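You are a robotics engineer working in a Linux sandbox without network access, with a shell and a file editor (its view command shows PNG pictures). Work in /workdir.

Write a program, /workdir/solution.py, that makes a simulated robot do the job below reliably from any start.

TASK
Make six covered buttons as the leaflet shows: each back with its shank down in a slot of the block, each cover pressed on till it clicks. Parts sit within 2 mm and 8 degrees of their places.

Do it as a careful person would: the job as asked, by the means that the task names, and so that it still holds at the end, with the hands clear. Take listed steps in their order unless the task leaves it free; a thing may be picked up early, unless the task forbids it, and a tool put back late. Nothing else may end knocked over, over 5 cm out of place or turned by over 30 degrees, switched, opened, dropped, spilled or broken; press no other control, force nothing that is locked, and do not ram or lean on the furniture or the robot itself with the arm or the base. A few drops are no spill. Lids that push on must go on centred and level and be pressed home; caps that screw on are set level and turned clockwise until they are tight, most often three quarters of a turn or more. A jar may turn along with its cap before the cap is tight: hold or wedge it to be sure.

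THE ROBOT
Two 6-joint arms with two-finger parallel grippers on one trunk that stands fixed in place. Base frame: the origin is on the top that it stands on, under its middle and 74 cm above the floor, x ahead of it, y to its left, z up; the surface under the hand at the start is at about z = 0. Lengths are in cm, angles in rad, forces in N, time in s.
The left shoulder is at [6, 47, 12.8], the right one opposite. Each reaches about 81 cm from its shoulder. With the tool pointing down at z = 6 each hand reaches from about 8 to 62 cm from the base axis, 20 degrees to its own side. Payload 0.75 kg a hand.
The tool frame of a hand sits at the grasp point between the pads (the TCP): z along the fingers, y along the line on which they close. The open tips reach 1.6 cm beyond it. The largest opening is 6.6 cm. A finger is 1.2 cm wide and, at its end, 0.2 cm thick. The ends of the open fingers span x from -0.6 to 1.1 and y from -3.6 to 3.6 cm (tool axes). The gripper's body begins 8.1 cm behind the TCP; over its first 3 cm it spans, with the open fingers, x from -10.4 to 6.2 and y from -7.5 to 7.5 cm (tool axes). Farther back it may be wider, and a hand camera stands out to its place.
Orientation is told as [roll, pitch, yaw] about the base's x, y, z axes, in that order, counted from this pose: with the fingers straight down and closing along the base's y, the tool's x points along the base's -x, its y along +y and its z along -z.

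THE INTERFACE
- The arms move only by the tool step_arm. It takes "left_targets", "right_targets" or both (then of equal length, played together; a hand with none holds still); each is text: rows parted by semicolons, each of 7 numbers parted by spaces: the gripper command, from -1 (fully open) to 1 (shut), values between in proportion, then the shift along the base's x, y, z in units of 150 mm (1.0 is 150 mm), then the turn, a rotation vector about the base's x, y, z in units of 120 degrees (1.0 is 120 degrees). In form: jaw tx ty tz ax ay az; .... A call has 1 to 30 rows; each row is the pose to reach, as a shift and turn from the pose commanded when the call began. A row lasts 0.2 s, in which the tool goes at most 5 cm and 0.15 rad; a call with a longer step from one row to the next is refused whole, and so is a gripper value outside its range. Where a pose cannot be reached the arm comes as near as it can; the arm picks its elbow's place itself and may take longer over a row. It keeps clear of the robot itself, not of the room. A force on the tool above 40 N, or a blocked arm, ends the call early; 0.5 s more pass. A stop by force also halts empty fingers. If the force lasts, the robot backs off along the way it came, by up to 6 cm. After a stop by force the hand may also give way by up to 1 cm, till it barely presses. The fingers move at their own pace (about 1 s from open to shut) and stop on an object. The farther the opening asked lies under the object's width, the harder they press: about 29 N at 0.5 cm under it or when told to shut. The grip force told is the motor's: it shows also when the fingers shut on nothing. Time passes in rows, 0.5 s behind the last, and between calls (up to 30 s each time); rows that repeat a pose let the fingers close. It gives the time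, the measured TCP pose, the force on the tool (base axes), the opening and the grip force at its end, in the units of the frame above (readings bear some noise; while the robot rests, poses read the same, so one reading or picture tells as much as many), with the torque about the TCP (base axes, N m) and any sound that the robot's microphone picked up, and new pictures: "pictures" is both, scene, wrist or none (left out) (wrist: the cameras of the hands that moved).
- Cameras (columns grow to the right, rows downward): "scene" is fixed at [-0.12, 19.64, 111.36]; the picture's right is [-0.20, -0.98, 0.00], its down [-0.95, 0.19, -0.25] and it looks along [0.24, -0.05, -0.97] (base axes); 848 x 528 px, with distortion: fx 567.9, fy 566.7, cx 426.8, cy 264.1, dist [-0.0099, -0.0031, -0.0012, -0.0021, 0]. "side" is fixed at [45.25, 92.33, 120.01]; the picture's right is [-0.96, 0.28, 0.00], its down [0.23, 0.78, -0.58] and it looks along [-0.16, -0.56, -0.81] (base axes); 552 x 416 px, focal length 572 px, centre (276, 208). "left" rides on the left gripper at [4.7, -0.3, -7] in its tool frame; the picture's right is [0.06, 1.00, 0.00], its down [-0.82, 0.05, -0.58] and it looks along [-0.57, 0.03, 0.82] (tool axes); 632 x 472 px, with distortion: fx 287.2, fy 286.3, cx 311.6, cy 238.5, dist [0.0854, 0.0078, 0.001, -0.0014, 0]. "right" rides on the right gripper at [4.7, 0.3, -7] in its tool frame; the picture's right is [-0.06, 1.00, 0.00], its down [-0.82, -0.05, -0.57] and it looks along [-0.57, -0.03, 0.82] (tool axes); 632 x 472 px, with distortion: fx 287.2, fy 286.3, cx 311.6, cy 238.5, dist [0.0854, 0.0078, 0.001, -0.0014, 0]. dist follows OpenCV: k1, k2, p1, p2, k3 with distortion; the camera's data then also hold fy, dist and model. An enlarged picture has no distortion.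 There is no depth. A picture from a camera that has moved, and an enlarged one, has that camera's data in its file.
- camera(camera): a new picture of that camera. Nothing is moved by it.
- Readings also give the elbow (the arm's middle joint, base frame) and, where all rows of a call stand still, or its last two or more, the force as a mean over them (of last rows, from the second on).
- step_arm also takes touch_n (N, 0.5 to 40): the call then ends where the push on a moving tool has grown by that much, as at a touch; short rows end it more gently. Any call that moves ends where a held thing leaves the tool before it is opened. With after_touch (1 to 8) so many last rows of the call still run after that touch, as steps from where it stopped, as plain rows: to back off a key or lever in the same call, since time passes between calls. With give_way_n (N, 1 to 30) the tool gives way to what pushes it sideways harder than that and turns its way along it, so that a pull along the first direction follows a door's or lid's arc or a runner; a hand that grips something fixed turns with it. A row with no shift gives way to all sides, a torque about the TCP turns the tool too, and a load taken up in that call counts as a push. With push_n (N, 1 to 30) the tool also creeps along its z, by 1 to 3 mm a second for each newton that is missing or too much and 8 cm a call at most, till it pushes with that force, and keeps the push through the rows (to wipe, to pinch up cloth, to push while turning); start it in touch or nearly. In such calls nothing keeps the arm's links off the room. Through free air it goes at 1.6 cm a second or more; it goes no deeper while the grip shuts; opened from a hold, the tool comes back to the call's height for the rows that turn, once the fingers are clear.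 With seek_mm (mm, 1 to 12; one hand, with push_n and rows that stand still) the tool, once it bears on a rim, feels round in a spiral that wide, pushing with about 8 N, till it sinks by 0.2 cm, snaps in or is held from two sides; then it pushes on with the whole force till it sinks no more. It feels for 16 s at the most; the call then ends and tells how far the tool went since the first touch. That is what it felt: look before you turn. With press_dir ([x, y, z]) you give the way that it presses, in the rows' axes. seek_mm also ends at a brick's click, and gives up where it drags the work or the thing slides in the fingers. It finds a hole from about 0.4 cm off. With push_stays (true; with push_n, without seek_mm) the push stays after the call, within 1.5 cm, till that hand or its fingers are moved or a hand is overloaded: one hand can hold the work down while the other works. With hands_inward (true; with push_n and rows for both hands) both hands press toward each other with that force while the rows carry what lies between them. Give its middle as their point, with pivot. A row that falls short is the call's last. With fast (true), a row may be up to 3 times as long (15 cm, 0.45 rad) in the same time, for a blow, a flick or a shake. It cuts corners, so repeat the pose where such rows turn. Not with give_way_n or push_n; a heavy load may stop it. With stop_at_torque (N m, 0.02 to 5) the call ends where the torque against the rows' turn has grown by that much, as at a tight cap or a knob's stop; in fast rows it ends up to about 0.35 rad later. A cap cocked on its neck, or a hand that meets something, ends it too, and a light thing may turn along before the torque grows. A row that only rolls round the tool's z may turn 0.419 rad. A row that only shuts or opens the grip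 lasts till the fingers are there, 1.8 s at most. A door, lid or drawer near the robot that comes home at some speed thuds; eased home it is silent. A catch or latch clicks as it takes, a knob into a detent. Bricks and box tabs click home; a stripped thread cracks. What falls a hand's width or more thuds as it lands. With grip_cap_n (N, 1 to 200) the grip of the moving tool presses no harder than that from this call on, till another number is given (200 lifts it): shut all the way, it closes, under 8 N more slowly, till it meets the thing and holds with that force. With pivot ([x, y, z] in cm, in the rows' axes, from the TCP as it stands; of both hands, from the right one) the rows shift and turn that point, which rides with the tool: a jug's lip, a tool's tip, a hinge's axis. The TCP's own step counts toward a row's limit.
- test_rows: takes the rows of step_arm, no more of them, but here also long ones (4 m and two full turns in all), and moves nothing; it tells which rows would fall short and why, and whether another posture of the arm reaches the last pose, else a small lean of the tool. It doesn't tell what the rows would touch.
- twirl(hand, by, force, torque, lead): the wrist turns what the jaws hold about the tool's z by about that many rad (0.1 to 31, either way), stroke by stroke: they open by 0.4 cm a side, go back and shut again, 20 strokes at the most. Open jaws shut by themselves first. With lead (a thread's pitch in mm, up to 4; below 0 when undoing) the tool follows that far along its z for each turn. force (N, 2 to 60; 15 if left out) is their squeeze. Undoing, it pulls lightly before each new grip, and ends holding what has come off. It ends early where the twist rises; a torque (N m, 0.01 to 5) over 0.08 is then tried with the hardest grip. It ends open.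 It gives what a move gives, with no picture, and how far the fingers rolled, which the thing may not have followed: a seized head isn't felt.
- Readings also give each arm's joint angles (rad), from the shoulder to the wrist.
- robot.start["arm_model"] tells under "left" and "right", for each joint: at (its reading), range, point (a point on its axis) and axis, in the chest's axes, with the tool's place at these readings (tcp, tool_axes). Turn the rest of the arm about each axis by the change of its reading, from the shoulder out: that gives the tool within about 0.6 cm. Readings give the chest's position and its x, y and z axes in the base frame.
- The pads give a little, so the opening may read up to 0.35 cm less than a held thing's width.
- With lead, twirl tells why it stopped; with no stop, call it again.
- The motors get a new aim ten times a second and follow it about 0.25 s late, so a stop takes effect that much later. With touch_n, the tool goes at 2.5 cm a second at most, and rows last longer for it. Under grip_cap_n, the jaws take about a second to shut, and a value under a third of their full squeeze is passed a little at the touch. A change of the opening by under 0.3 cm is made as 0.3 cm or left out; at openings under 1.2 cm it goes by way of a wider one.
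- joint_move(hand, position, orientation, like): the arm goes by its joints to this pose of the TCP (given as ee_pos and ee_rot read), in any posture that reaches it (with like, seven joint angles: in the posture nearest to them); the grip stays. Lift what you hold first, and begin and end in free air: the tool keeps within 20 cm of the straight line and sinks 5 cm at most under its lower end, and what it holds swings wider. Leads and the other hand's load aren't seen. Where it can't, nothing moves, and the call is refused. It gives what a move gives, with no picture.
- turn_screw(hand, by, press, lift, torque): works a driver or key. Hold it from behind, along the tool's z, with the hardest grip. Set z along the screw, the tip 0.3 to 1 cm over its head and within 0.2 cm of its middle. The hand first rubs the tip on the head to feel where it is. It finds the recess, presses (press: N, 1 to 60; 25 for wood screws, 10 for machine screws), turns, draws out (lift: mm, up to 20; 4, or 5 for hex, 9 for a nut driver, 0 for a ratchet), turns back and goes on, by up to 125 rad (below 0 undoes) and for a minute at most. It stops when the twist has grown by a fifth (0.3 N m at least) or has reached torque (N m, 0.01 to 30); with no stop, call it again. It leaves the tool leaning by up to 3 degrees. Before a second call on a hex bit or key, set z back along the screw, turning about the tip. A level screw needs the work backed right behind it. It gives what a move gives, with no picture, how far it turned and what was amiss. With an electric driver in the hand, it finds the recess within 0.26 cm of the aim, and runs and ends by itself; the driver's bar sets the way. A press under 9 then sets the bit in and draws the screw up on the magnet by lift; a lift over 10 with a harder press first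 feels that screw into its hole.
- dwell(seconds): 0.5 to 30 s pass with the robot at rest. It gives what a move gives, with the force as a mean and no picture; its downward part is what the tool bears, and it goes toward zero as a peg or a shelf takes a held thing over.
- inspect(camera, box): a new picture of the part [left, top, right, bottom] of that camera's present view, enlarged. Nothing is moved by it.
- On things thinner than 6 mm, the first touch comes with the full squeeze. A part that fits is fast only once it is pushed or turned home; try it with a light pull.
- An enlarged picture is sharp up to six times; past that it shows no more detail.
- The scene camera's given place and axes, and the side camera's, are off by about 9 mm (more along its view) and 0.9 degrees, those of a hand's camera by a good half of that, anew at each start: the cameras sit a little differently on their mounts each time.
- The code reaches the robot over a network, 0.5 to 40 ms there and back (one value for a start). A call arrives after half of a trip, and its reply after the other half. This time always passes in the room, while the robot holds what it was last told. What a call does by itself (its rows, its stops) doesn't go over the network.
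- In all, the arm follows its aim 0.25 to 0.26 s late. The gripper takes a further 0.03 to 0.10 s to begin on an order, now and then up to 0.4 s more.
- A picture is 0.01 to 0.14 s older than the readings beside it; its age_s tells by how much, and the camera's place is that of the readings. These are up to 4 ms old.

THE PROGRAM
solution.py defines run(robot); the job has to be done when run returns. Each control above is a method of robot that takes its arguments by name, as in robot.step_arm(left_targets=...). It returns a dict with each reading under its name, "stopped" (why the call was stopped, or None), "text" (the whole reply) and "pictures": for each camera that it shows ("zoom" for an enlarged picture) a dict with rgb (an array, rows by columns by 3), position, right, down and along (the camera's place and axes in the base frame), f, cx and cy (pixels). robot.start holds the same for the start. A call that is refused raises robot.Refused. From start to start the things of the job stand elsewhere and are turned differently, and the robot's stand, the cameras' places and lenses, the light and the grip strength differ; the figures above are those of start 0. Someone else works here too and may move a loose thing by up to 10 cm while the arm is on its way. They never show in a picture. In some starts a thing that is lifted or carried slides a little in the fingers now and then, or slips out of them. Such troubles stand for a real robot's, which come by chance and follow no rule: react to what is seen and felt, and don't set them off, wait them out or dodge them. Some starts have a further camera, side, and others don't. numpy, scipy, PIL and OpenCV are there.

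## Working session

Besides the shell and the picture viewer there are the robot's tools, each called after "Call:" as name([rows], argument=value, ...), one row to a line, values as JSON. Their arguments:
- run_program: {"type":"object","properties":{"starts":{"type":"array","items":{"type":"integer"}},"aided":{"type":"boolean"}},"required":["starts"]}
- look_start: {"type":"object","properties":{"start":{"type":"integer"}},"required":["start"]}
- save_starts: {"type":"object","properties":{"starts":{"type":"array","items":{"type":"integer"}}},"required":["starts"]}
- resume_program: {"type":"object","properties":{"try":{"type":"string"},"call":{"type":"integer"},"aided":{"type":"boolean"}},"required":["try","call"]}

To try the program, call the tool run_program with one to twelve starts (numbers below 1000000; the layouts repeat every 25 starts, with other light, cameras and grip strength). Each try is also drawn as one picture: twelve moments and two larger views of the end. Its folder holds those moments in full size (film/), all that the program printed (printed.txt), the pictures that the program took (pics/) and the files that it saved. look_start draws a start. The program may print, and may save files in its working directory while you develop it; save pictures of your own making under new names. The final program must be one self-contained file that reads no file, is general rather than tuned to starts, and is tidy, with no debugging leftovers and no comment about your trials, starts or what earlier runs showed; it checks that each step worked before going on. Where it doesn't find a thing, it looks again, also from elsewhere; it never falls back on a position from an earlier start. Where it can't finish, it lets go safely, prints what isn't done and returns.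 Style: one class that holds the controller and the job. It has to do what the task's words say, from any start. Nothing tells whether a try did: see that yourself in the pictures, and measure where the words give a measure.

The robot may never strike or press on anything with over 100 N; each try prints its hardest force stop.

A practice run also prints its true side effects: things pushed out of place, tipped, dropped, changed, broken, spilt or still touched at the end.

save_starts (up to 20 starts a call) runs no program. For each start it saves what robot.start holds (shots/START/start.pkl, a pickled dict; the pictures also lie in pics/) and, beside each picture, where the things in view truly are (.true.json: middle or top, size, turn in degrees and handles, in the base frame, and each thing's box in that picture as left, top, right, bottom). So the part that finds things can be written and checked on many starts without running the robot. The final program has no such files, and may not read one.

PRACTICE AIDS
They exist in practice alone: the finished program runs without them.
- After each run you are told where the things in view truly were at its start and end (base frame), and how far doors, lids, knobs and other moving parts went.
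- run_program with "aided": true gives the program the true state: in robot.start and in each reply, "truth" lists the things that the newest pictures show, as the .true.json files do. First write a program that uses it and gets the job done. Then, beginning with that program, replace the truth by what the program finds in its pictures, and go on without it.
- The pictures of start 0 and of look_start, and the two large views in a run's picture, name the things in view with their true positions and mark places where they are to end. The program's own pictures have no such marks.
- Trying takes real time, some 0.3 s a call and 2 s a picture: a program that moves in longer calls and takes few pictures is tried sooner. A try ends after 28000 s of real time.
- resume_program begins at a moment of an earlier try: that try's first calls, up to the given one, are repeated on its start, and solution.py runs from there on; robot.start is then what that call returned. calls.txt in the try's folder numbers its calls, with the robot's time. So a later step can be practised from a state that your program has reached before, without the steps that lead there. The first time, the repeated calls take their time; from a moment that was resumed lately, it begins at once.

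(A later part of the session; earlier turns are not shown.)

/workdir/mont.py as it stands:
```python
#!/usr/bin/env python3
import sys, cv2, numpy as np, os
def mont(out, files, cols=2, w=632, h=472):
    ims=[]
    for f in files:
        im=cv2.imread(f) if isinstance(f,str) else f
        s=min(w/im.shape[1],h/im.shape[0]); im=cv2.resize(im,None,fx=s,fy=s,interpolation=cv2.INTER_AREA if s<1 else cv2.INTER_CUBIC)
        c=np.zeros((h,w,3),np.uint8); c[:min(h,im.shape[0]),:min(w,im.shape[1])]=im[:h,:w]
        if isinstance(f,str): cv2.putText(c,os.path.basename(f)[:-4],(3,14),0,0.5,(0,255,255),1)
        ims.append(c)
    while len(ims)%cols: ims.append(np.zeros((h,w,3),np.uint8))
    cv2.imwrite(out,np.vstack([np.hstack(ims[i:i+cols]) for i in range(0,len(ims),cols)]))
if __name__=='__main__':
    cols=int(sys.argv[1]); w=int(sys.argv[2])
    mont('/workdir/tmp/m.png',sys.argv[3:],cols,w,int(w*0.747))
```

Call:
run_program(starts=[243001,254104,265205,276306,287407,298510,309612,320713,331816,342917,354018,365123], aided=false)

```text
start 243001: the program ran to its end; ended at 936 s after 527 calls; force stops 0; side effects: none; picture: runs/029_start243001/film.png
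truly, at the start (base frame, cm): large button back middle [32.8, 54.6, 0.8], turned 95.0 degrees; large button back middle [32.7, 39.0, 1.6], turned 0.0 degrees; large button back middle [25.6, 36.9, 1.6], turned -2.0 degrees; small button back middle [32.7, 46.2, 1.6], turned 0.0 degrees; small button back middle [46.0, 46.3, 0.8], turned 18.0 degrees; small button back middle [19.4, 32.4, 0.8], turned -18.0 degrees; blue button cover middle [54.6, -26.0, 0.7], turned 106.0 degrees; yellow button cover middle [12.0, -5.1, 0.7], turned 131.0 degrees; red button cover middle [21.6, -11.9, 1.5], turned -34.0 degrees; green button cover middle [24.7, -18.2, 1.5], turned -90.0 degrees; pink button cover middle [32.7, -11.0, 1.5], turned -90.0 degrees; orange button cover middle [47.0, -16.5, 0.7], turned -153.0 degrees; cover board middle [28.7, -11.0, 0.4], turned -90.0 degrees; button block middle [28.7, 14.0, 1.0], turned -90.0 degrees; back board middle [28.7, 39.0, 0.8], turned -90.0 degrees; button leaflet middle [50.3, 15.1, 13.3], turned -86.0 degrees
truly, at the end (base frame, cm): large button back middle [31.8, 20.8, 2.0], turned 90.0 degrees; large button back middle [31.8, 13.9, 2.0], turned 90.0 degrees; large button back middle [31.8, 7.2, 2.0], turned 90.0 degrees; small button back middle [25.2, 14.0, 2.0], turned 90.0 degrees; small button back middle [25.2, 20.8, 2.0], turned -90.0 degrees; blue button cover middle [31.8, 20.8, 2.8], turned 92.0 degrees; yellow button cover middle [31.8, 13.9, 2.8], turned 146.0 degrees; red button cover middle [31.8, 7.2, 2.8], turned 131.0 degrees; green button cover middle [25.2, 20.8, 2.8], turned -46.0 degrees; pink button cover middle [25.2, 14.0, 2.8], turned -45.0 degrees; orange button cover middle [25.2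, 7.1, 2.8], turned -64.0 degrees; orange neckerchief middle [31.4, -47.4, 2.0], its own corners [[29.7, -60.5, 0.1], [35.9, -47.5, 0.1], [37.8, -33.0, 0.1], [19.0, -45.4, 0.1]], 24% lying open; back board middle [28.8, 39.0, 0.8], turned -90.0 degrees; yellow t-shirt middle [27.5, 78.0, 2.2], its own corners (two of the hem, then the upper outer ends) [[32.5, 80.3, 0.3], [27.1, 77.4, 0.2], [24.3, 84.2, 0.1], [31.9, 66.5, 0.1]], the middle of its top edge [23.0, 74.5, 0.2], 22% lying open; button block middle [28.7, 14.0, 1.0], turned -90.0 degrees; button leaflet middle [50.3, 15.1, 13.3], turned -86.0 degrees
Setback: the fingers do not get down beside the blue cover.
All six buttons are made.

start 254104: the program ran to its end; ended at 871 s after 512 calls; force stops 0; side effects: none; picture: runs/029_start254104/film.png
truly, at the start (base frame, cm): large button back middle [43.1, 56.8, 0.8], turned -86.0 degrees; large button back middle [37.7, 39.0, 1.6], turned 0.0 degrees; large button back middle [33.9, 56.5, 0.8], turned -103.0 degrees; small button back middle [37.7, 46.2, 1.6], turned 0.0 degrees; small button back middle [30.2, 29.2, 1.6], turned -58.0 degrees; small button back middle [47.9, 41.4, 0.8], turned -29.0 degrees; blue button cover middle [19.3, -21.0, 0.7], turned -130.0 degrees; yellow button cover middle [36.1, -3.4, 1.5], turned -172.0 degrees; red button cover middle [15.6, -5.4, 0.7], turned -24.0 degrees; green button cover middle [30.7, -20.5, 1.5], turned -90.0 degrees; pink button cover middle [38.6, -13.3, 1.5], turned -90.0 degrees; orange button cover middle [29.4, -13.1, 1.5], turned 32.0 degrees; cover board middle [34.6, -13.3, 0.4], turned -90.0 degrees; button block middle [33.7, 14.0, 1.0], turned -90.0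 degrees; back board middle [33.7, 39.0, 0.8], turned -90.0 degrees; button leaflet middle [58.5, 15.0, 13.3], turned -95.0 degrees
truly, at the end (base frame, cm): large button back middle [36.8, 20.9, 2.0], turned -90.0 degrees; large button back middle [36.8, 7.2, 2.0], turned 90.0 degrees; large button back middle [36.8, 14.0, 2.0], turned -90.0 degrees; small button back middle [30.2, 20.8, 2.0], turned 90.0 degrees; small button back middle [30.2, 7.2, 2.0], turned -90.0 degrees; small button back middle [30.2, 14.1, 2.0], turned 90.0 degrees; blue button cover middle [36.8, 20.9, 2.8], turned -100.0 degrees; yellow button cover middle [36.8, 14.0, 2.8], turned -156.0 degrees; red button cover middle [36.8, 7.2, 2.8], turned 6.0 degrees; green button cover middle [30.2, 20.8, 2.8], turned -29.0 degrees; pink button cover middle [30.2, 14.1, 2.8], turned -44.0 degrees; orange button cover middle [30.2, 7.2, 2.8], turned 46.0 degrees; orange neckerchief middle [36.4, -47.3, 2.0], its own corners [[34.8, -60.5, 0.1], [40.9, -47.4, 0.1], [42.8, -33.0, 0.1], [24.0, -45.4, 0.1]], 24% lying open; back board middle [33.7, 39.0, 0.8], turned -90.0 degrees; yellow t-shirt middle [32.5, 78.0, 2.2], its own corners (two of the hem, then the upper outer ends) [[37.5, 80.4, 0.3], [32.1, 77.4, 0.2], [29.2, 84.2, 0.1], [36.9, 66.5, 0.1]], the middle of its top edge [28.0, 74.5, 0.2], 22% lying open; button block middle [33.7, 14.0, 1.0], turned -90.0 degrees
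All six buttons are made.

start 265205: the program ran to its end; ended at 813 s after 460 calls; force stops 0; side effects: none; picture: runs/029_start265205/film.png
truly, at the start (base frame, cm): large button back middle [25.2, 56.2, 0.8], turned 151.0 degrees; large button back middle [37.7, 44.0, 1.6], turned 0.0 degrees; large button back middle [17.7, 28.6, 0.8], turned -117.0 degrees; small button back middle [37.7, 51.2, 1.6], turned 0.0 degrees; small button back middle [27.7, 33.7, 1.6], turned -102.0 degrees; small button back middle [47.9, 52.2, 0.8], turned 57.0 degrees; blue button cover middle [20.2, 2.6, 0.7], turned -63.0 degrees; yellow button cover middle [19.4, -14.4, 0.7], turned -132.0 degrees; red button cover middle [46.7, -8.9, 0.7], turned 98.0 degrees; green button cover middle [29.7, -13.2, 1.5], turned -90.0 degrees; pink button cover middle [37.7, -6.0, 1.5], turned -90.0 degrees; orange button cover middle [48.2, -16.8, 0.7], turned 22.0 degrees; orange neckerchief middle [36.4, -42.4, 2.0], its own corners [[34.7, -55.5, 0.1], [40.9, -42.5, 0.1], [42.8, -28.0, 0.1], [24.0, -40.4, 0.1]], 24% lying open; back board middle [33.7, 44.0, 0.8], turned -90.0 degrees; button block middle [33.7, 19.0, 1.0], turned -90.0 degrees; button leaflet middle [58.3, 21.7, 13.3], turned -94.0 degrees
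truly, at the end (base frame, cm): large button back middle [36.8, 25.8, 2.0], turned 90.0 degrees; large button back middle [36.8, 19.0, 2.0], turned 90.0 degrees; small button back middle [30.2, 19.0, 2.0], turned -90.0 degrees; small button back middle [30.2, 12.2, 2.0], turned -90.0 degrees; small button back middle [30.2, 25.8, 2.0], turned 90.0 degrees; blue button cover middle [36.8, 25.8, 2.8], turned -18.0 degrees; yellow button cover middle [36.8, 19.0, 2.8], turned -102.0 degrees; red button cover middle [36.8, 12.2, 2.8], turned -177.0 degrees; green button cover middle [30.2, 25.8, 2.8], turned -31.0 degrees; pink button cover middle [30.2, 19.0, 2.8], turned -162.0 degrees; orange button cover middle [30.2, 12.2, 2.8], turned 67.0 degrees; orange neckerchief middle [36.4, -42.4, 2.0], its own corners [[34.7, -55.5, 0.1], [40.9, -42.5, 0.1], [42.8, -28.0, 0.1], [24.0, -40.4, 0.1]], 24% lying open; back board middle [33.8, 44.0, 0.8], turned -90.0 degrees; button block middle [33.7, 19.0, 1.0], turned -90.0 degrees; button leaflet middle [58.3, 21.7, 13.3], turned -94.0 degrees; yellow t-shirt middle [32.5, 83.0, 2.2], its own corners (two of the hem, then the upper outer ends) [[37.5, 85.3, 0.3], [32.1, 82.4, 0.2], [29.3, 89.2, 0.1], [36.9, 71.5, 0.1]], the middle of its top edge [28.0, 79.5, 0.2], 22% lying open
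Setback: the left arm was stopped: stopped in row 14 (left hand): the held thing left the tool; the commanded pose is now the measured one.
All six buttons are made.

start 276306: the program ran to its end; ended at 783 s after 454 calls; force stops 0; side effects: none; picture: runs/029_start276306/film.png
truly, at the start (base frame, cm): large button back middle [21.1, 39.7, 1.6], turned 67.0 degrees; large button back middle [32.7, 39.0, 1.6], turned 0.0 degrees; large button back middle [37.1, 54.9, 0.8], turned 145.0 degrees; small button back middle [32.7, 46.2, 1.6], turned 0.0 degrees; small button back middle [15.0, 35.1, 0.8], turned -69.0 degrees; small button back middle [43.4, 42.0, 0.8], turned -141.0 degrees; blue button cover middle [20.6, -26.5, 0.7], turned 173.0 degrees; yellow button cover middle [31.9, -1.3, 1.5], turned -167.0 degrees; red button cover middle [12.5, -4.6, 0.7], turned -155.0 degrees; green button cover middle [24.7, -18.2, 1.5], turned -90.0 degrees; pink button cover middle [32.7, -11.0, 1.5], turned -90.0 degrees; orange button cover middle [51.7, -20.1, 0.7], turned 17.0 degrees; cover board middle [28.7, -11.0, 0.4], turned -90.0 degrees; button block middle [28.7, 14.0, 1.0], turned -90.0 degrees; back board middle [28.7, 39.0, 0.8], turned -90.0 degrees; button leaflet middle [49.7, 15.2, 13.3], turned -87.0 degrees
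truly, at the end (base frame, cm): large button back middle [31.8, 14.0, 2.0], turned 90.0 degrees; large button back middle [31.8, 7.2, 2.0], turned 90.0 degrees; large button back middle [31.8, 20.8, 2.0], turned 90.0 degrees; small button back middle [25.2, 20.8, 2.0], turned 90.0 degrees; small button back middle [25.2, 14.0, 2.0], turned 90.0 degrees; blue button cover middle [31.8, 20.8, 2.8], turned -127.0 degrees; yellow button cover middle [31.8, 14.0, 2.8], turned -151.0 degrees; red button cover middle [31.8, 7.2, 2.8], turned -154.0 degrees; green button cover middle [25.2, 20.8, 2.8], turned -45.0 degrees; pink button cover middle [25.2, 14.0, 2.8], turned -89.0 degrees; orange button cover middle [25.2, 7.2, 2.8], turned 62.0 degrees; orange neckerchief middle [31.4, -47.4, 2.0], its own corners [[29.7, -60.5, 0.1], [35.9, -47.5, 0.1], [37.8, -33.0, 0.1], [19.0, -45.4, 0.1]], 24% lying open; back board middle [28.7, 39.0, 0.8], turned -90.0 degrees; yellow t-shirt middle [27.5, 78.0, 2.2], its own corners (two of the hem, then the upper outer ends) [[32.5, 80.3, 0.3], [27.1, 77.4, 0.2], [24.3, 84.2, 0.1], [31.9, 66.5, 0.1]], the middle of its top edge [23.0, 74.5, 0.2], 22% lying open; button block middle [28.7, 14.0, 1.0], turned -90.0 degrees; button leaflet middle [49.7, 15.2, 13.3], turned -87.0 degrees
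All six buttons are made.

start 287407: the program ran to its end; ended at 882 s after 515 calls; force stops 0; side effects: none; picture: runs/029_start287407/film.png
truly, at the start (base frame, cm): large button back middle [31.9, 50.8, 0.8], turned 36.0 degrees; large button back middle [32.7, 34.0, 1.6], turned 0.0 degrees; large button back middle [8.6, 30.8, 0.8], turned -6.0 degrees; small button back middle [32.7, 41.2, 1.6], turned 0.0 degrees; small button back middle [44.2, 37.6, 0.8], turned 159.0 degrees; small button back middle [13.6, 4.5, 0.8], turned -6.0 degrees; blue button cover middle [15.4, -27.4, 0.7], turned 44.0 degrees; yellow button cover middle [14.4, -14.9, 0.7], turned 64.0 degrees; red button cover middle [15.3, -7.2, 0.7], turned 169.0 degrees; green button cover middle [24.8, -23.6, 1.5], turned -92.0 degrees; pink button cover middle [33.1, -16.7, 1.5], turned -92.0 degrees; orange button cover middle [37.1, -9.2, 1.5], turned -178.0 degrees; button block middle [28.7, 9.0, 1.0], turned -90.0 degrees; cover board middle [29.1, -16.5, 0.4], turned -92.0 degrees; back board middle [28.7, 34.0, 0.8], turned -90.0 degrees; button leaflet middle [53.3, 9.7, 13.3], turned -88.0 degrees
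truly, at the end (base frame, cm): large button back middle [31.8, 15.8, 2.0], turned 90.0 degrees; large button back middle [31.8, 2.2, 2.0], turned 90.0 degrees; large button back middle [31.8, 9.0, 2.0], turned 90.0 degrees; small button back middle [25.2, 9.0, 2.0], turned 90.0 degrees; small button back middle [25.2, 15.8, 2.0], turned 90.0 degrees; small button back middle [25.2, 2.2, 2.0], turned 91.0 degrees; blue button cover middle [31.8, 15.8, 2.8], turned 120.0 degrees; yellow button cover middle [31.8, 9.0, 2.8], turned 94.0 degrees; red button cover middle [31.8, 2.2, 2.8], turned -175.0 degrees; green button cover middle [25.2, 15.8, 2.8], turned -47.0 degrees; pink button cover middle [25.2, 9.0, 2.8], turned -47.0 degrees; orange button cover middle [25.2, 2.2, 2.8], turned -133.0 degrees; orange neckerchief middle [31.4, -52.4, 2.0], its own corners [[29.7, -65.5, 0.1], [35.9, -52.5, 0.1], [37.8, -38.0, 0.1], [19.0, -50.4, 0.1]], 24% lying open; back board middle [28.6, 34.0, 0.8], turned -90.0 degrees; yellow t-shirt middle [27.5, 73.0, 2.2], its own corners (two of the hem, then the upper outer ends) [[32.5, 75.3, 0.3], [27.1, 72.4, 0.2], [24.3, 79.2, 0.1], [31.9, 61.5, 0.1]], the middle of its top edge [23.0, 69.5, 0.2], 22% lying open; cover board middle [29.0, -16.5, 0.4], turned -92.0 degrees
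All six buttons are made.

start 298510: the program ran to its end; ended at 867 s after 483 calls; force stops 0; side effects: none; picture: runs/029_start298510/film.png
truly, at the start (base frame, cm): large button back middle [57.2, 45.4, 0.8], turned 78.0 degrees; large button back middle [37.7, 39.0, 1.6], turned 0.0 degrees; large button back middle [25.7, 32.3, 1.4], turned -87.0 degrees; small button back middle [37.7, 46.2, 1.6], turned 0.0 degrees; small button back middle [23.4, 54.1, 0.8], turned 11.0 degrees; small button back middle [23.0, 24.3, 0.8], turned -129.0 degrees; blue button cover middle [49.2, -13.3, 0.7], turned -130.0 degrees; yellow button cover middle [20.7, 3.5, 0.7], turned 9.0 degrees; red button cover middle [21.2, -20.5, 0.7], turned 169.0 degrees; green button cover middle [29.7, -18.2, 1.5], turned -90.0 degrees; pink button cover middle [37.7, -11.0, 1.5], turned -90.0 degrees; orange button cover middle [11.3, -5.2, 0.7], turned -47.0 degrees; cover board middle [33.7, -11.0, 0.4], turned -90.0 degrees; button block middle [33.7, 14.0, 1.0], turned -90.0 degrees; back board middle [33.7, 39.0, 0.8], turned -90.0 degrees; button leaflet middle [57.7, 15.0, 13.3], turned -95.0 degrees
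truly, at the end (base frame, cm): large button back middle [36.8, 20.8, 2.0], turned -90.0 degrees; large button back middle [36.8, 14.0, 2.0], turned 90.0 degrees; large button back middle [36.8, 7.2, 2.0], turned -90.0 degrees; small button back middle [30.2, 13.9, 2.0], turned 90.0 degrees; small button back middle [30.2, 20.8, 2.0], turned -90.0 degrees; small button back middle [30.2, 7.2, 2.0], turned -90.0 degrees; blue button cover middle [36.8, 20.8, 2.8], turned 51.0 degrees; yellow button cover middle [36.8, 14.0, 2.8], turned 40.0 degrees; red button cover middle [36.8, 7.2, 2.8], turned -131.0 degrees; green button cover middle [30.2, 20.8, 2.8], turned -30.0 degrees; pink button cover middle [30.2, 13.9, 2.8], turned -47.0 degrees; orange button cover middle [30.2, 7.2, 2.8], turned -46.0 degrees; orange neckerchief middle [36.4, -47.4, 2.0], its own corners [[34.7, -60.5, 0.1], [40.9, -47.5, 0.1], [42.8, -33.0, 0.1], [24.0, -45.4, 0.1]], 24% lying open; back board middle [33.7, 39.0, 0.8], turned -90.0 degrees; yellow t-shirt middle [32.5, 78.0, 2.2], its own corners (two of the hem, then the upper outer ends) [[37.5, 80.3, 0.3], [32.1, 77.4, 0.2], [29.3, 84.2, 0.1], [36.9, 66.5, 0.1]], the middle of its top edge [28.0, 74.5, 0.2], 22% lying open; button block middle [33.7, 14.0, 1.0], turned -90.0 degrees
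Setback: the small back is gone from under the hand.
All six buttons are made.

start 309612: the program ran to its end; ended at 1047 s after 573 calls; force stops 0; side effects: none; picture: runs/029_start309612/film.png
truly, at the start (base frame, cm): large button back middle [22.1, 49.5, 1.6], turned -79.0 degrees; large button back middle [32.7, 39.0, 1.6], turned 0.0 degrees; large button back middle [15.0, 9.6, 0.8], turned 7.0 degrees; small button back middle [32.7, 46.2, 1.6], turned 0.0 degrees; small button back middle [17.4, 32.6, 0.8], turned -118.0 degrees; small button back middle [39.8, 54.0, 0.8], turned 84.0 degrees; blue button cover middle [11.6, -20.6, 0.7], turned -24.0 degrees; yellow button cover middle [15.2, -6.4, 0.7], turned 37.0 degrees; red button cover middle [31.9, -21.9, 1.5], turned 49.0 degrees; green button cover middle [24.7, -18.2, 1.5], turned -90.0 degrees; pink button cover middle [32.7, -11.0, 1.5], turned -90.0 degrees; orange button cover middle [48.5, -12.3, 0.7], turned -116.0 degrees; orange neckerchief middle [31.4, -47.4, 2.0], its own corners [[29.7, -60.5, 0.1], [35.9, -47.5, 0.1], [37.8, -33.0, 0.1], [19.0, -45.4, 0.1]], 24% lying open; back board middle [28.7, 39.0, 0.8], turned -90.0 degrees; yellow t-shirt middle [27.5, 78.0, 2.2], its own corners (two of the hem, then the upper outer ends) [[32.5, 80.3, 0.3], [27.1, 77.4, 0.2], [24.3, 84.2, 0.1], [31.9, 66.5, 0.1]], the middle of its top edge [23.0, 74.5, 0.2], 22% lying open; button block middle [28.7, 14.0, 1.0], turned -90.0 degrees
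truly, at the end (base frame, cm): large button back middle [31.8, 20.8, 2.0], turned -90.0 degrees; large button back middle [31.8, 14.0, 2.0], turned 90.0 degrees; large button back middle [31.8, 7.2, 2.0], turned 90.0 degrees; small button back middle [25.2, 14.0, 2.0], turned 90.0 degrees; small button back middle [25.2, 7.2, 2.0], turned -90.0 degrees; small button back middle [25.2, 20.8, 2.0], turned 90.0 degrees; blue button cover middle [31.8, 20.8, 2.8], turned 21.0 degrees; yellow button cover middle [31.8, 14.0, 2.8], turned 51.0 degrees; red button cover middle [31.8, 7.2, 2.8], turned 93.0 degrees; green button cover middle [25.2, 20.8, 2.8], turned -30.0 degrees; pink button cover middle [25.2, 14.0, 2.8], turned -91.0 degrees; orange button cover middle [25.2, 7.2, 2.8], turned 19.0 degrees; orange neckerchief middle [31.4, -47.4, 2.0], its own corners [[29.7, -60.5, 0.1], [35.9, -47.5, 0.1], [37.8, -33.0, 0.1], [19.0, -45.4, 0.1]], 24% lying open; back board middle [27.5, 35.9, 0.8], turned -90.0 degrees; yellow t-shirt middle [27.5, 78.0, 2.2], its own corners (two of the hem, then the upper outer ends) [[32.5, 80.3, 0.3], [27.1, 77.4, 0.2], [24.3, 84.2, 0.1], [31.9, 66.5, 0.1]], the middle of its top edge [23.0, 74.5, 0.2], 22% lying open; button block middle [28.7, 14.0, 1.0], turned -90.0 degrees
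Setback: the left arm was stopped: stopped in row 9 (left hand): the held thing left the tool; the commanded pose is now the measured one.
All six buttons are made.

start 320713: the program ran to its end; ended at 824 s after 459 calls; force stops 0; side effects: none; picture: runs/029_start320713/film.png
truly, at the start (base frame, cm): large button back middle [43.5, 38.7, 0.8], turned -49.0 degrees; large button back middle [32.7, 34.0, 1.6], turned 0.0 degrees; large button back middle [13.3, 18.6, 0.8], turned 164.0 degrees; small button back middle [32.7, 41.2, 1.6], turned 0.0 degrees; small button back middle [14.6, 25.9, 0.8], turned 30.0 degrees; small button back middle [24.9, 43.8, 1.5], turned -152.0 degrees; blue button cover middle [54.3, -23.8, 0.7], turned -29.0 degrees; yellow button cover middle [19.5, -8.2, 1.2], turned -170.0 degrees; red button cover middle [11.7, -11.8, 0.7], turned 63.0 degrees; green button cover middle [24.7, -23.2, 1.5], turned -90.0 degrees; pink button cover middle [32.7, -16.0, 1.5], turned -90.0 degrees; orange button cover middle [35.1, -6.9, 1.5], turned 125.0 degrees; button leaflet middle [50.6, 7.8, 13.3], turned -91.0 degrees; cover board middle [28.7, -16.0, 0.4], turned -90.0 degrees; button block middle [28.7, 9.0, 1.0], turned -90.0 degrees; back board middle [28.7, 34.0, 0.8], turned -90.0 degrees
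truly, at the end (base frame, cm): large button back middle [31.8, 15.8, 2.0], turned -90.0 degrees; large button back middle [31.8, 9.0, 2.0], turned 90.0 degrees; large button back middle [31.8, 2.2, 2.0], turned -90.0 degrees; small button back middle [25.2, 9.0, 2.0], turned 90.0 degrees; small button back middle [25.2, 2.2, 2.0], turned 90.0 degrees; small button back middle [25.2, 15.9, 2.0], turned -90.0 degrees; blue button cover middle [31.8, 15.8, 2.8], turned -75.0 degrees; yellow button cover middle [31.8, 9.0, 2.8], turned 158.0 degrees; red button cover middle [31.8, 2.2, 2.8], turned 92.0 degrees; green button cover middle [25.2, 15.9, 2.8], turned -46.0 degrees; pink button cover middle [25.2, 9.0, 2.8], turned -45.0 degrees; orange button cover middle [25.2, 2.2, 2.8], turned 124.0 degrees; orange neckerchief middle [31.4, -52.4, 2.0], its own corners [[29.7, -65.5, 0.1], [35.9, -52.5, 0.1], [37.8, -38.0, 0.1], [19.0, -50.4, 0.1]], 24% lying open; back board middle [28.7, 34.0, 0.8], turned -90.0 degrees; yellow t-shirt middle [27.5, 73.0, 2.2], its own corners (two of the hem, then the upper outer ends) [[32.5, 75.3, 0.3], [27.1, 72.4, 0.2], [24.3, 79.2, 0.1], [31.9, 61.5, 0.1]], the middle of its top edge [23.0, 69.5, 0.2], 22% lying open; cover board middle [28.7, -16.0, 0.4], turned -90.0 degrees
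All six buttons are made.

start 331816: the program ran to its end; ended at 909 s after 522 calls; force stops 0; side effects: none; picture: runs/029_start331816/film.png
truly, at the start (base frame, cm): large button back middle [50.7, 48.5, 0.8], turned 112.0 degrees; large button back middle [32.7, 34.0, 1.6], turned 0.0 degrees; large button back middle [28.6, 57.4, 0.8], turned 42.0 degrees; small button back middle [32.7, 41.2, 1.6], turned 0.0 degrees; small button back middle [20.8, 36.6, 1.6], turned 125.0 degrees; small button back middle [48.3, 42.3, 0.8], turned 63.0 degrees; blue button cover middle [16.3, -26.3, 0.7], turned -10.0 degrees; yellow button cover middle [11.0, 0.5, 0.7], turned -13.0 degrees; red button cover middle [14.6, -7.1, 0.7], turned -137.0 degrees; green button cover middle [24.7, -23.2, 1.5], turned -90.0 degrees; pink button cover middle [32.7, -16.0, 1.5], turned -90.0 degrees; orange button cover middle [52.6, -21.5, 0.7], turned -8.0 degrees; button block middle [28.7, 9.0, 1.0], turned -90.0 degrees; cover board middle [28.7, -16.0, 0.4], turned -90.0 degrees; button leaflet middle [51.9, 9.3, 13.3], turned -94.0 degrees; back board middle [28.7, 34.0, 0.8], turned -90.0 degrees
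truly, at the end (base frame, cm): large button back middle [31.8, 9.0, 2.0], turned 90.0 degrees; large button back middle [31.8, 2.2, 2.0], turned 90.0 degrees; large button back middle [31.8, 15.8, 2.0], turned 90.0 degrees; small button back middle [25.2, 9.0, 2.0], turned 90.0 degrees; small button back middle [25.2, 2.2, 2.0], turned 90.0 degrees; small button back middle [25.2, 15.7, 2.0], turned 90.0 degrees; blue button cover middle [31.8, 15.8, 2.8], turned 65.0 degrees; yellow button cover middle [31.8, 9.0, 2.8], turned -44.0 degrees; red button cover middle [31.8, 2.2, 2.8], turned -122.0 degrees; green button cover middle [25.2, 15.7, 2.8], turned -29.0 degrees; pink button cover middle [25.2, 9.0, 2.8], turned -45.0 degrees; orange button cover middle [25.2, 2.2, 2.8], turned 143.0 degrees; orange neckerchief middle [31.4, -52.4, 2.0], its own corners [[29.7, -65.5, 0.1], [35.9, -52.5, 0.1], [37.8, -38.0, 0.1], [19.0, -50.4, 0.1]], 24% lying open; back board middle [28.7, 34.0, 0.8], turned -90.0 degrees; yellow t-shirt middle [27.5, 73.0, 2.2], its own corners (two of the hem, then the upper outer ends) [[32.5, 75.3, 0.3], [27.1, 72.4, 0.2], [24.3, 79.2, 0.1], [31.9, 61.5, 0.1]], the middle of its top edge [23.0, 69.5, 0.2], 22% lying open; cover board middle [28.7, -16.0, 0.4], turned -90.0 degrees
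All six buttons are made.

start 342917: the program ran to its end; ended at 898 s after 507 calls; force stops 0; side effects: none; picture: runs/029_start342917/film.png
truly, at the start (base frame, cm): large button back middle [46.4, 53.0, 0.8], turned 135.0 degrees; large button back middle [32.7, 34.0, 1.6], turned 0.0 degrees; large button back middle [23.4, 32.2, 1.6], turned -155.0 degrees; small button back middle [32.7, 41.2, 1.6], turned 0.0 degrees; small button back middle [43.2, 41.3, 0.8], turned -37.0 degrees; small button back middle [36.4, 26.7, 1.6], turned 85.0 degrees; blue button cover middle [15.0, -17.8, 0.7], turned -123.0 degrees; yellow button cover middle [34.7, -6.5, 1.5], turned 45.0 degrees; red button cover middle [12.6, -25.4, 0.7], turned -61.0 degrees; green button cover middle [25.1, -22.2, 1.5], turned -91.0 degrees; pink button cover middle [33.3, -15.2, 1.5], turned -91.0 degrees; orange button cover middle [15.6, 12.6, 0.7], turned -161.0 degrees; orange neckerchief middle [31.4, -52.4, 2.0], its own corners [[29.7, -65.5, 0.1], [35.9, -52.5, 0.1], [37.8, -38.0, 0.1], [19.0, -50.4, 0.1]], 24% lying open; back board middle [28.7, 34.0, 0.8], turned -90.0 degrees; button block middle [28.7, 9.0, 1.0], turned -90.0 degrees; button leaflet middle [51.8, 8.4, 13.3], turned -88.0 degrees
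truly, at the end (base frame, cm): large button back middle [31.8, 15.8, 2.0], turned 90.0 degrees; large button back middle [31.8, 9.0, 2.0], turned 90.0 degrees; large button back middle [31.8, 2.2, 2.0], turned -91.0 degrees; small button back middle [25.2, 9.0, 2.0], turned 90.0 degrees; small button back middle [25.2, 15.8, 2.0], turned -90.0 degrees; small button back middle [25.2, 2.2, 2.0], turned -90.0 degrees; blue button cover middle [31.8, 15.8, 2.8], turned -93.0 degrees; yellow button cover middle [31.8, 9.0, 2.8], turned -165.0 degrees; red button cover middle [31.8, 2.2, 2.8], turned -46.0 degrees; green button cover middle [25.2, 15.8, 2.8], turned -46.0 degrees; pink button cover middle [25.2, 9.0, 2.8], turned -46.0 degrees; orange button cover middle [25.2, 2.2, 2.8], turned -145.0 degrees; orange neckerchief middle [31.4, -52.4, 2.0], its own corners [[29.7, -65.5, 0.1], [35.9, -52.5, 0.1], [37.8, -38.0, 0.1], [19.0, -50.4, 0.1]], 24% lying open; back board middle [28.7, 34.0, 0.8], turned -90.0 degrees; yellow t-shirt middle [27.5, 73.0, 2.2], its own corners (two of the hem, then the upper outer ends) [[32.5, 75.3, 0.3], [27.1, 72.4, 0.2], [24.3, 79.2, 0.1], [31.9, 61.5, 0.1]], the middle of its top edge [23.0, 69.5, 0.2], 22% lying open; cover board middle [29.3, -15.1, 0.4], turned -91.0 degrees
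All six buttons are made.

start 354018: the program ran to its end; ended at 853 s after 502 calls; force stops 0; side effects: none; picture: runs/029_start354018/film.png
truly, at the start (base frame, cm): large button back middle [50.5, 50.6, 0.8], turned 81.0 degrees; large button back middle [37.7, 39.0, 1.6], turned 0.0 degrees; large button back middle [19.9, 36.5, 0.8], turned 158.0 degrees; small button back middle [37.7, 46.2, 1.6], turned 0.0 degrees; small button back middle [28.5, 30.1, 1.6], turned 83.0 degrees; small button back middle [16.8, 10.3, 0.8], turned -11.0 degrees; blue button cover middle [50.6, -14.1, 0.7], turned 74.0 degrees; yellow button cover middle [16.9, -2.2, 0.7], turned 47.0 degrees; red button cover middle [22.1, -24.2, 0.7], turned -24.0 degrees; green button cover middle [31.1, -17.7, 1.5], turned -90.0 degrees; pink button cover middle [39.0, -10.5, 1.5], turned -90.0 degrees; orange button cover middle [34.4, -4.9, 1.5], turned -67.0 degrees; cover board middle [35.0, -10.5, 0.4], turned -90.0 degrees; button block middle [33.7, 14.0, 1.0], turned -90.0 degrees; back board middle [33.7, 39.0, 0.8], turned -90.0 degrees; button leaflet middle [57.8, 13.9, 13.3], turned -93.0 degrees
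truly, at the end (base frame, cm): large button back middle [36.8, 20.8, 2.0], turned 90.0 degrees; large button back middle [36.8, 7.2, 2.0], turned 90.0 degrees; large button back middle [36.8, 14.0, 2.0], turned 90.0 degrees; small button back middle [30.2, 20.8, 2.0], turned 90.0 degrees; small button back middle [30.2, 7.2, 2.0], turned -90.0 degrees; small button back middle [30.2, 14.0, 2.0], turned 90.0 degrees; blue button cover middle [36.8, 20.8, 2.8], turned -138.0 degrees; yellow button cover middle [36.8, 14.0, 2.8], turned 77.0 degrees; red button cover middle [36.8, 7.2, 2.8], turned -9.0 degrees; green button cover middle [30.2, 20.8, 2.8], turned -30.0 degrees; pink button cover middle [30.2, 14.0, 2.8], turned -45.0 degrees; orange button cover middle [30.2, 7.2, 2.8], turned -67.0 degrees; orange neckerchief middle [36.4, -47.4, 2.0], its own corners [[34.7, -60.5, 0.1], [40.9, -47.5, 0.1], [42.8, -33.0, 0.1], [24.0, -45.4, 0.1]], 24% lying open; back board middle [33.9, 39.0, 0.8], turned -90.0 degrees; yellow t-shirt middle [32.5, 78.0, 2.2], its own corners (two of the hem, then the upper outer ends) [[37.5, 80.3, 0.3], [32.1, 77.4, 0.2], [29.3, 84.2, 0.1], [36.9, 66.5, 0.1]], the middle of its top edge [28.0, 74.5, 0.2], 22% lying open; button block middle [33.7, 14.0, 1.0], turned -90.0 degrees
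All six buttons are made.

start 365123: the program ran to its end; ended at 896 s after 500 calls; force stops 0; side effects: none; picture: runs/029_start365123/film.png
truly, at the start (base frame, cm): large button back middle [45.9, 36.3, 0.8], turned 168.0 degrees; large button back middle [32.7, 34.0, 1.6], turned 0.0 degrees; large button back middle [19.5, 35.7, 0.8], turned 3.0 degrees; small button back middle [32.7, 41.2, 1.6], turned 0.0 degrees; small button back middle [22.1, 51.7, 0.8], turned -20.0 degrees; small button back middle [17.0, 25.3, 0.8], turned 10.0 degrees; blue button cover middle [16.6, -18.0, 0.7], turned 113.0 degrees; yellow button cover middle [15.1, 17.7, 0.7], turned 34.0 degrees; red button cover middle [24.5, -9.5, 1.5], turned 18.0 degrees; green button cover middle [24.7, -23.2, 1.5], turned -90.0 degrees; pink button cover middle [32.7, -16.0, 1.5], turned -90.0 degrees; orange button cover middle [34.6, -6.0, 1.5], turned 92.0 degrees; back board middle [28.7, 34.0, 0.8], turned -90.0 degrees; button leaflet middle [48.9, 11.0, 13.3], turned -91.0 degrees; button block middle [28.7, 9.0, 1.0], turned -90.0 degrees; cover board middle [28.7, -16.0, 0.4], turned -90.0 degrees
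truly, at the end (base frame, cm): large button back middle [31.8, 15.8, 2.0], turned -90.0 degrees; large button back middle [31.8, 2.2, 2.0], turned -90.0 degrees; small button back middle [25.2, 9.0, 2.0], turned 90.0 degrees; small button back middle [25.2, 2.2, 2.0], turned 90.0 degrees; blue button cover middle [31.8, 15.8, 2.8], turned 174.0 degrees; yellow button cover middle [31.8, 9.0, 2.8], turned 47.0 degrees; red button cover middle [31.8, 2.2, 2.8], turned 33.0 degrees; green button cover middle [25.2, 15.8, 2.8], turned -45.0 degrees; pink button cover middle [25.2, 9.0, 2.8], turned -36.0 degrees; orange button cover middle [25.2, 2.2, 2.8], turned -117.0 degrees; orange neckerchief middle [31.4, -52.4, 2.0], its own corners [[29.7, -65.5, 0.1], [35.9, -52.5, 0.1], [37.8, -38.0, 0.1], [19.0, -50.4, 0.1]], 24% lying open; back board middle [28.6, 34.0, 0.8], turned -90.0 degrees; yellow t-shirt middle [27.5, 73.0, 2.2], its own corners (two of the hem, then the upper outer ends) [[32.5, 75.3, 0.3], [27.1, 72.4, 0.2], [24.3, 79.2, 0.1], [31.9, 61.5, 0.1]], the middle of its top edge [23.0, 69.5, 0.2], 22% lying open; cover board middle [28.7, -16.0, 0.4], turned -90.0 degrees; button leaflet middle [48.9, 11.0, 13.3], turned -91.0 degrees; button block middle [28.7, 9.0, 1.0], turned -90.0 degrees
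Setback: the pink cover is not where it was seen.
All six buttons are made.
```

View /workdir/runs/029_start309612/film.png

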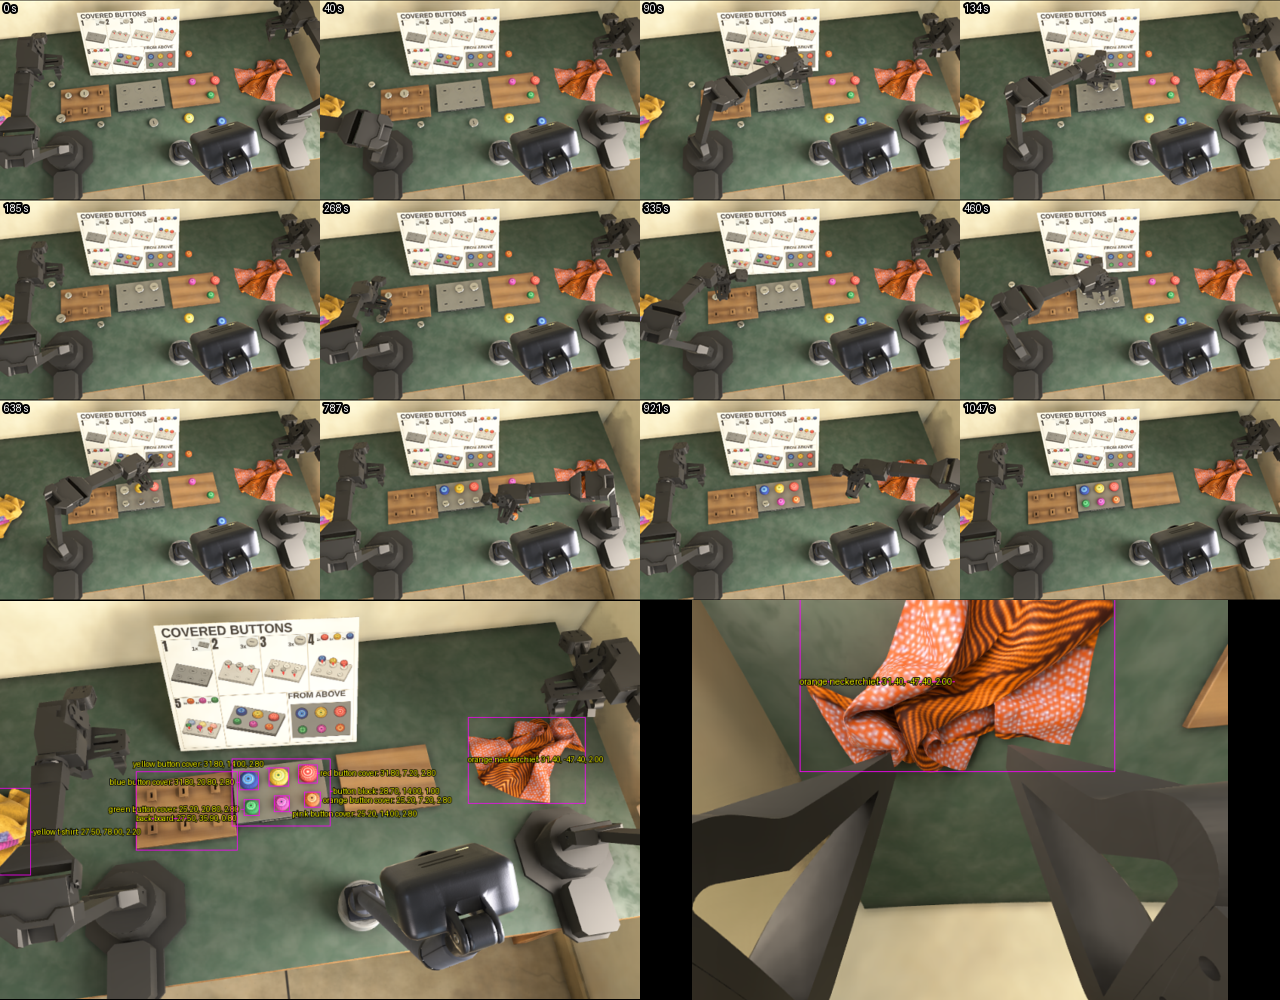

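View /workdir/runs/029_start265205/film.png

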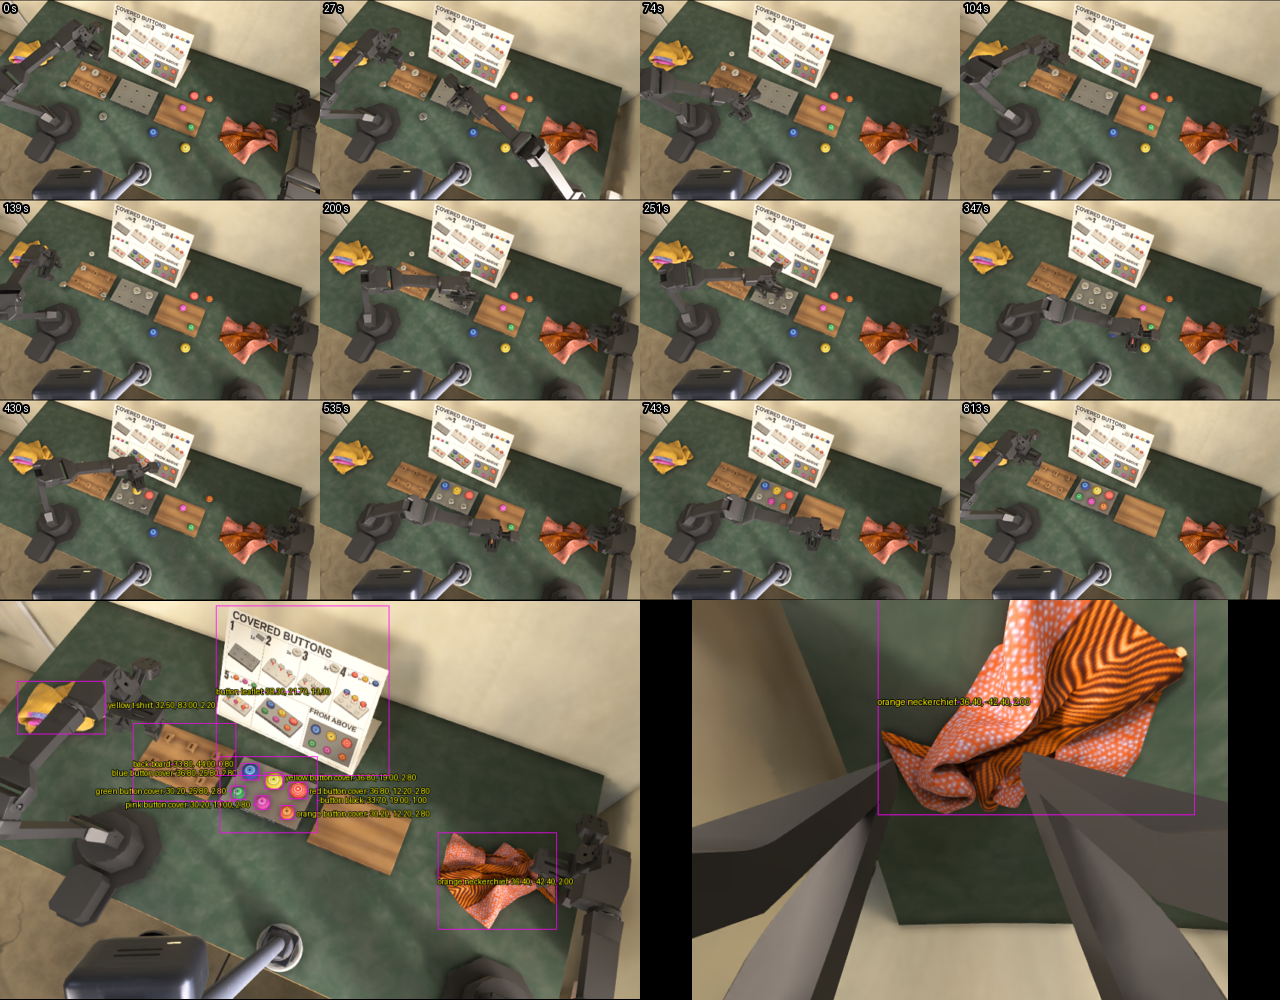

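```bash
cd /workdir && for s in 309612 265205; do echo == $s; ls runs/029_start$s; ls runs/029_start$s/pics | wc -l; grep -n -i "left the tool\|stopped" runs/029_start$s/calls.txt | cut -c1-220; head -3 runs/029_start$s/calls.txt | cut -c1-200; done; ls runs/029_start309612/pics | grep png | head -60 | tr '\n' ' '; cat pic.py
```

```text
== 309612
calls.txt
film
film.png
pics
printed.txt
solution.py
250
1 2.4 s step_arm
2 7.1 s step_arm
3 7.1 s inspect
== 265205
calls.txt
film
film.png
pics
printed.txt
solution.py
216
1 2.4 s step_arm
2 7.7 s step_arm
3 7.7 s inspect
000_left.png 000_right.png 000_scene.png 000_side.png 004_zoom.png 005_zoom.png 008_zoom.png 009_zoom.png 014_zoom.png 015_zoom.png 019_zoom.png 020_zoom.png 021_zoom.png 023_zoom.png 024_zoom.png 026_zoom.png 028_zoom.png 029_zoom.png 033_zoom.png 035_zoom.png 046_zoom.png 048_zoom.png 059_zoom.png 062_zoom.png 064_zoom.png 073_zoom.png 075_zoom.png 091_zoom.png 095_zoom.png 099_zoom.png 103_zoom.png 106_zoom.png 108_zoom.png 112_zoom.png 115_zoom.png 117_zoom.png 120_zoom.png 122_zoom.png 126_zoom.png 128_zoom.png 132_zoom.png 134_zoom.png 137_zoom.png 139_zoom.png 142_zoom.png 150_zoom.png 153_zoom.png 178_zoom.png 181_zoom.png 183_zoom.png 195_zoom.png 196_zoom.png 197_zoom.png 198_zoom.png 200_zoom.png 201_zoom.png 202_zoom.png 204_zoom.png 206_zoom.png 209_zoom.png #!/usr/bin/env python3
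# ./pic.py cols width run:no,no,... run:no
import sys,glob,cv2
from mont import mont
ims=[]
for a in sys.argv[3:]:
    r,ns=a.split(':'); F=sorted(glob.glob(f'/workdir/runs/{r}/pics/*zoom.png'),key=lambda f:int(f.split('/')[-1].split('_')[0]))
    for n in ns.split(','):
        im=cv2.imread(F[int(n)]); cv2.putText(im,f'{r}:{n}',(4,24),0,.8,(0,255,255),2); ims.append(im)
mont('/workdir/tmp/m.png',ims,int(sys.argv[1]),int(sys.argv[2]),int(int(sys.argv[2])*.747))
```

```bash
cd /workdir && awk '$4=="inspect"{n++; if($2>140 && $2<480) printf "%d:(call %s, %ss) ", n-1, $1, $2}' runs/029_start309612/calls.txt; echo; ls runs/029_start309612/film
```

```text
23:(call 72, 145.9s) 24:(call 75, 153.9s) 25:(call 78, 161.6s) 26:(call 81, 171.4s) 27:(call 83, 175.7s) 28:(call 85, 179.3s) 29:(call 88, 190.4s) 30:(call 90, 195.2s) 31:(call 92, 199.1s) 32:(call 94, 207.9s) 33:(call 96, 214.8s) 34:(call 99, 226.9s) 35:(call 101, 231.3s) 36:(call 104, 244.6s) 37:(call 106, 248.6s) 38:(call 108, 253.6s) 39:(call 110, 263.0s) 40:(call 112, 267.8s) 41:(call 120, 281.1s) 42:(call 122, 282.5s) 43:(call 146, 311.5s) 44:(call 148, 317.3s) 45:(call 150, 324.3s) 46:(call 161, 346.5s) 47:(call 162, 346.6s) 48:(call 163, 347.5s) 49:(call 164, 353.2s) 50:(call 165, 361.9s) 51:(call 166, 369.1s) 52:(call 167, 371.9s) 53:(call 168, 376.3s) 54:(call 170, 389.1s) 55:(call 172, 393.6s) 56:(call 179, 406.1s) 57:(call 181, 407.4s) 58:(call 192, 421.0s) 59:(call 195, 429.3s) 60:(call 197, 435.6s) 61:(call 204, 448.7s) 62:(call 206, 450.2s) 63:(call 214, 460.4s) 64:(call 216, 466.2s) 65:(call 218, 470.3s) 
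00_0s.png
01_40s.png
02_90s.png
03_134s.png
04_185s.png
05_268s.png
06_335s.png
07_460s.png
08_638s.png
09_787s.png
10_921s.png
11_1047s.png
```

```bash
cd /workdir && ./pic.py 4 420 029_start309612:43,44,45,47,54,55,56,58,59,60,61,63
```

```text
(no output)
```

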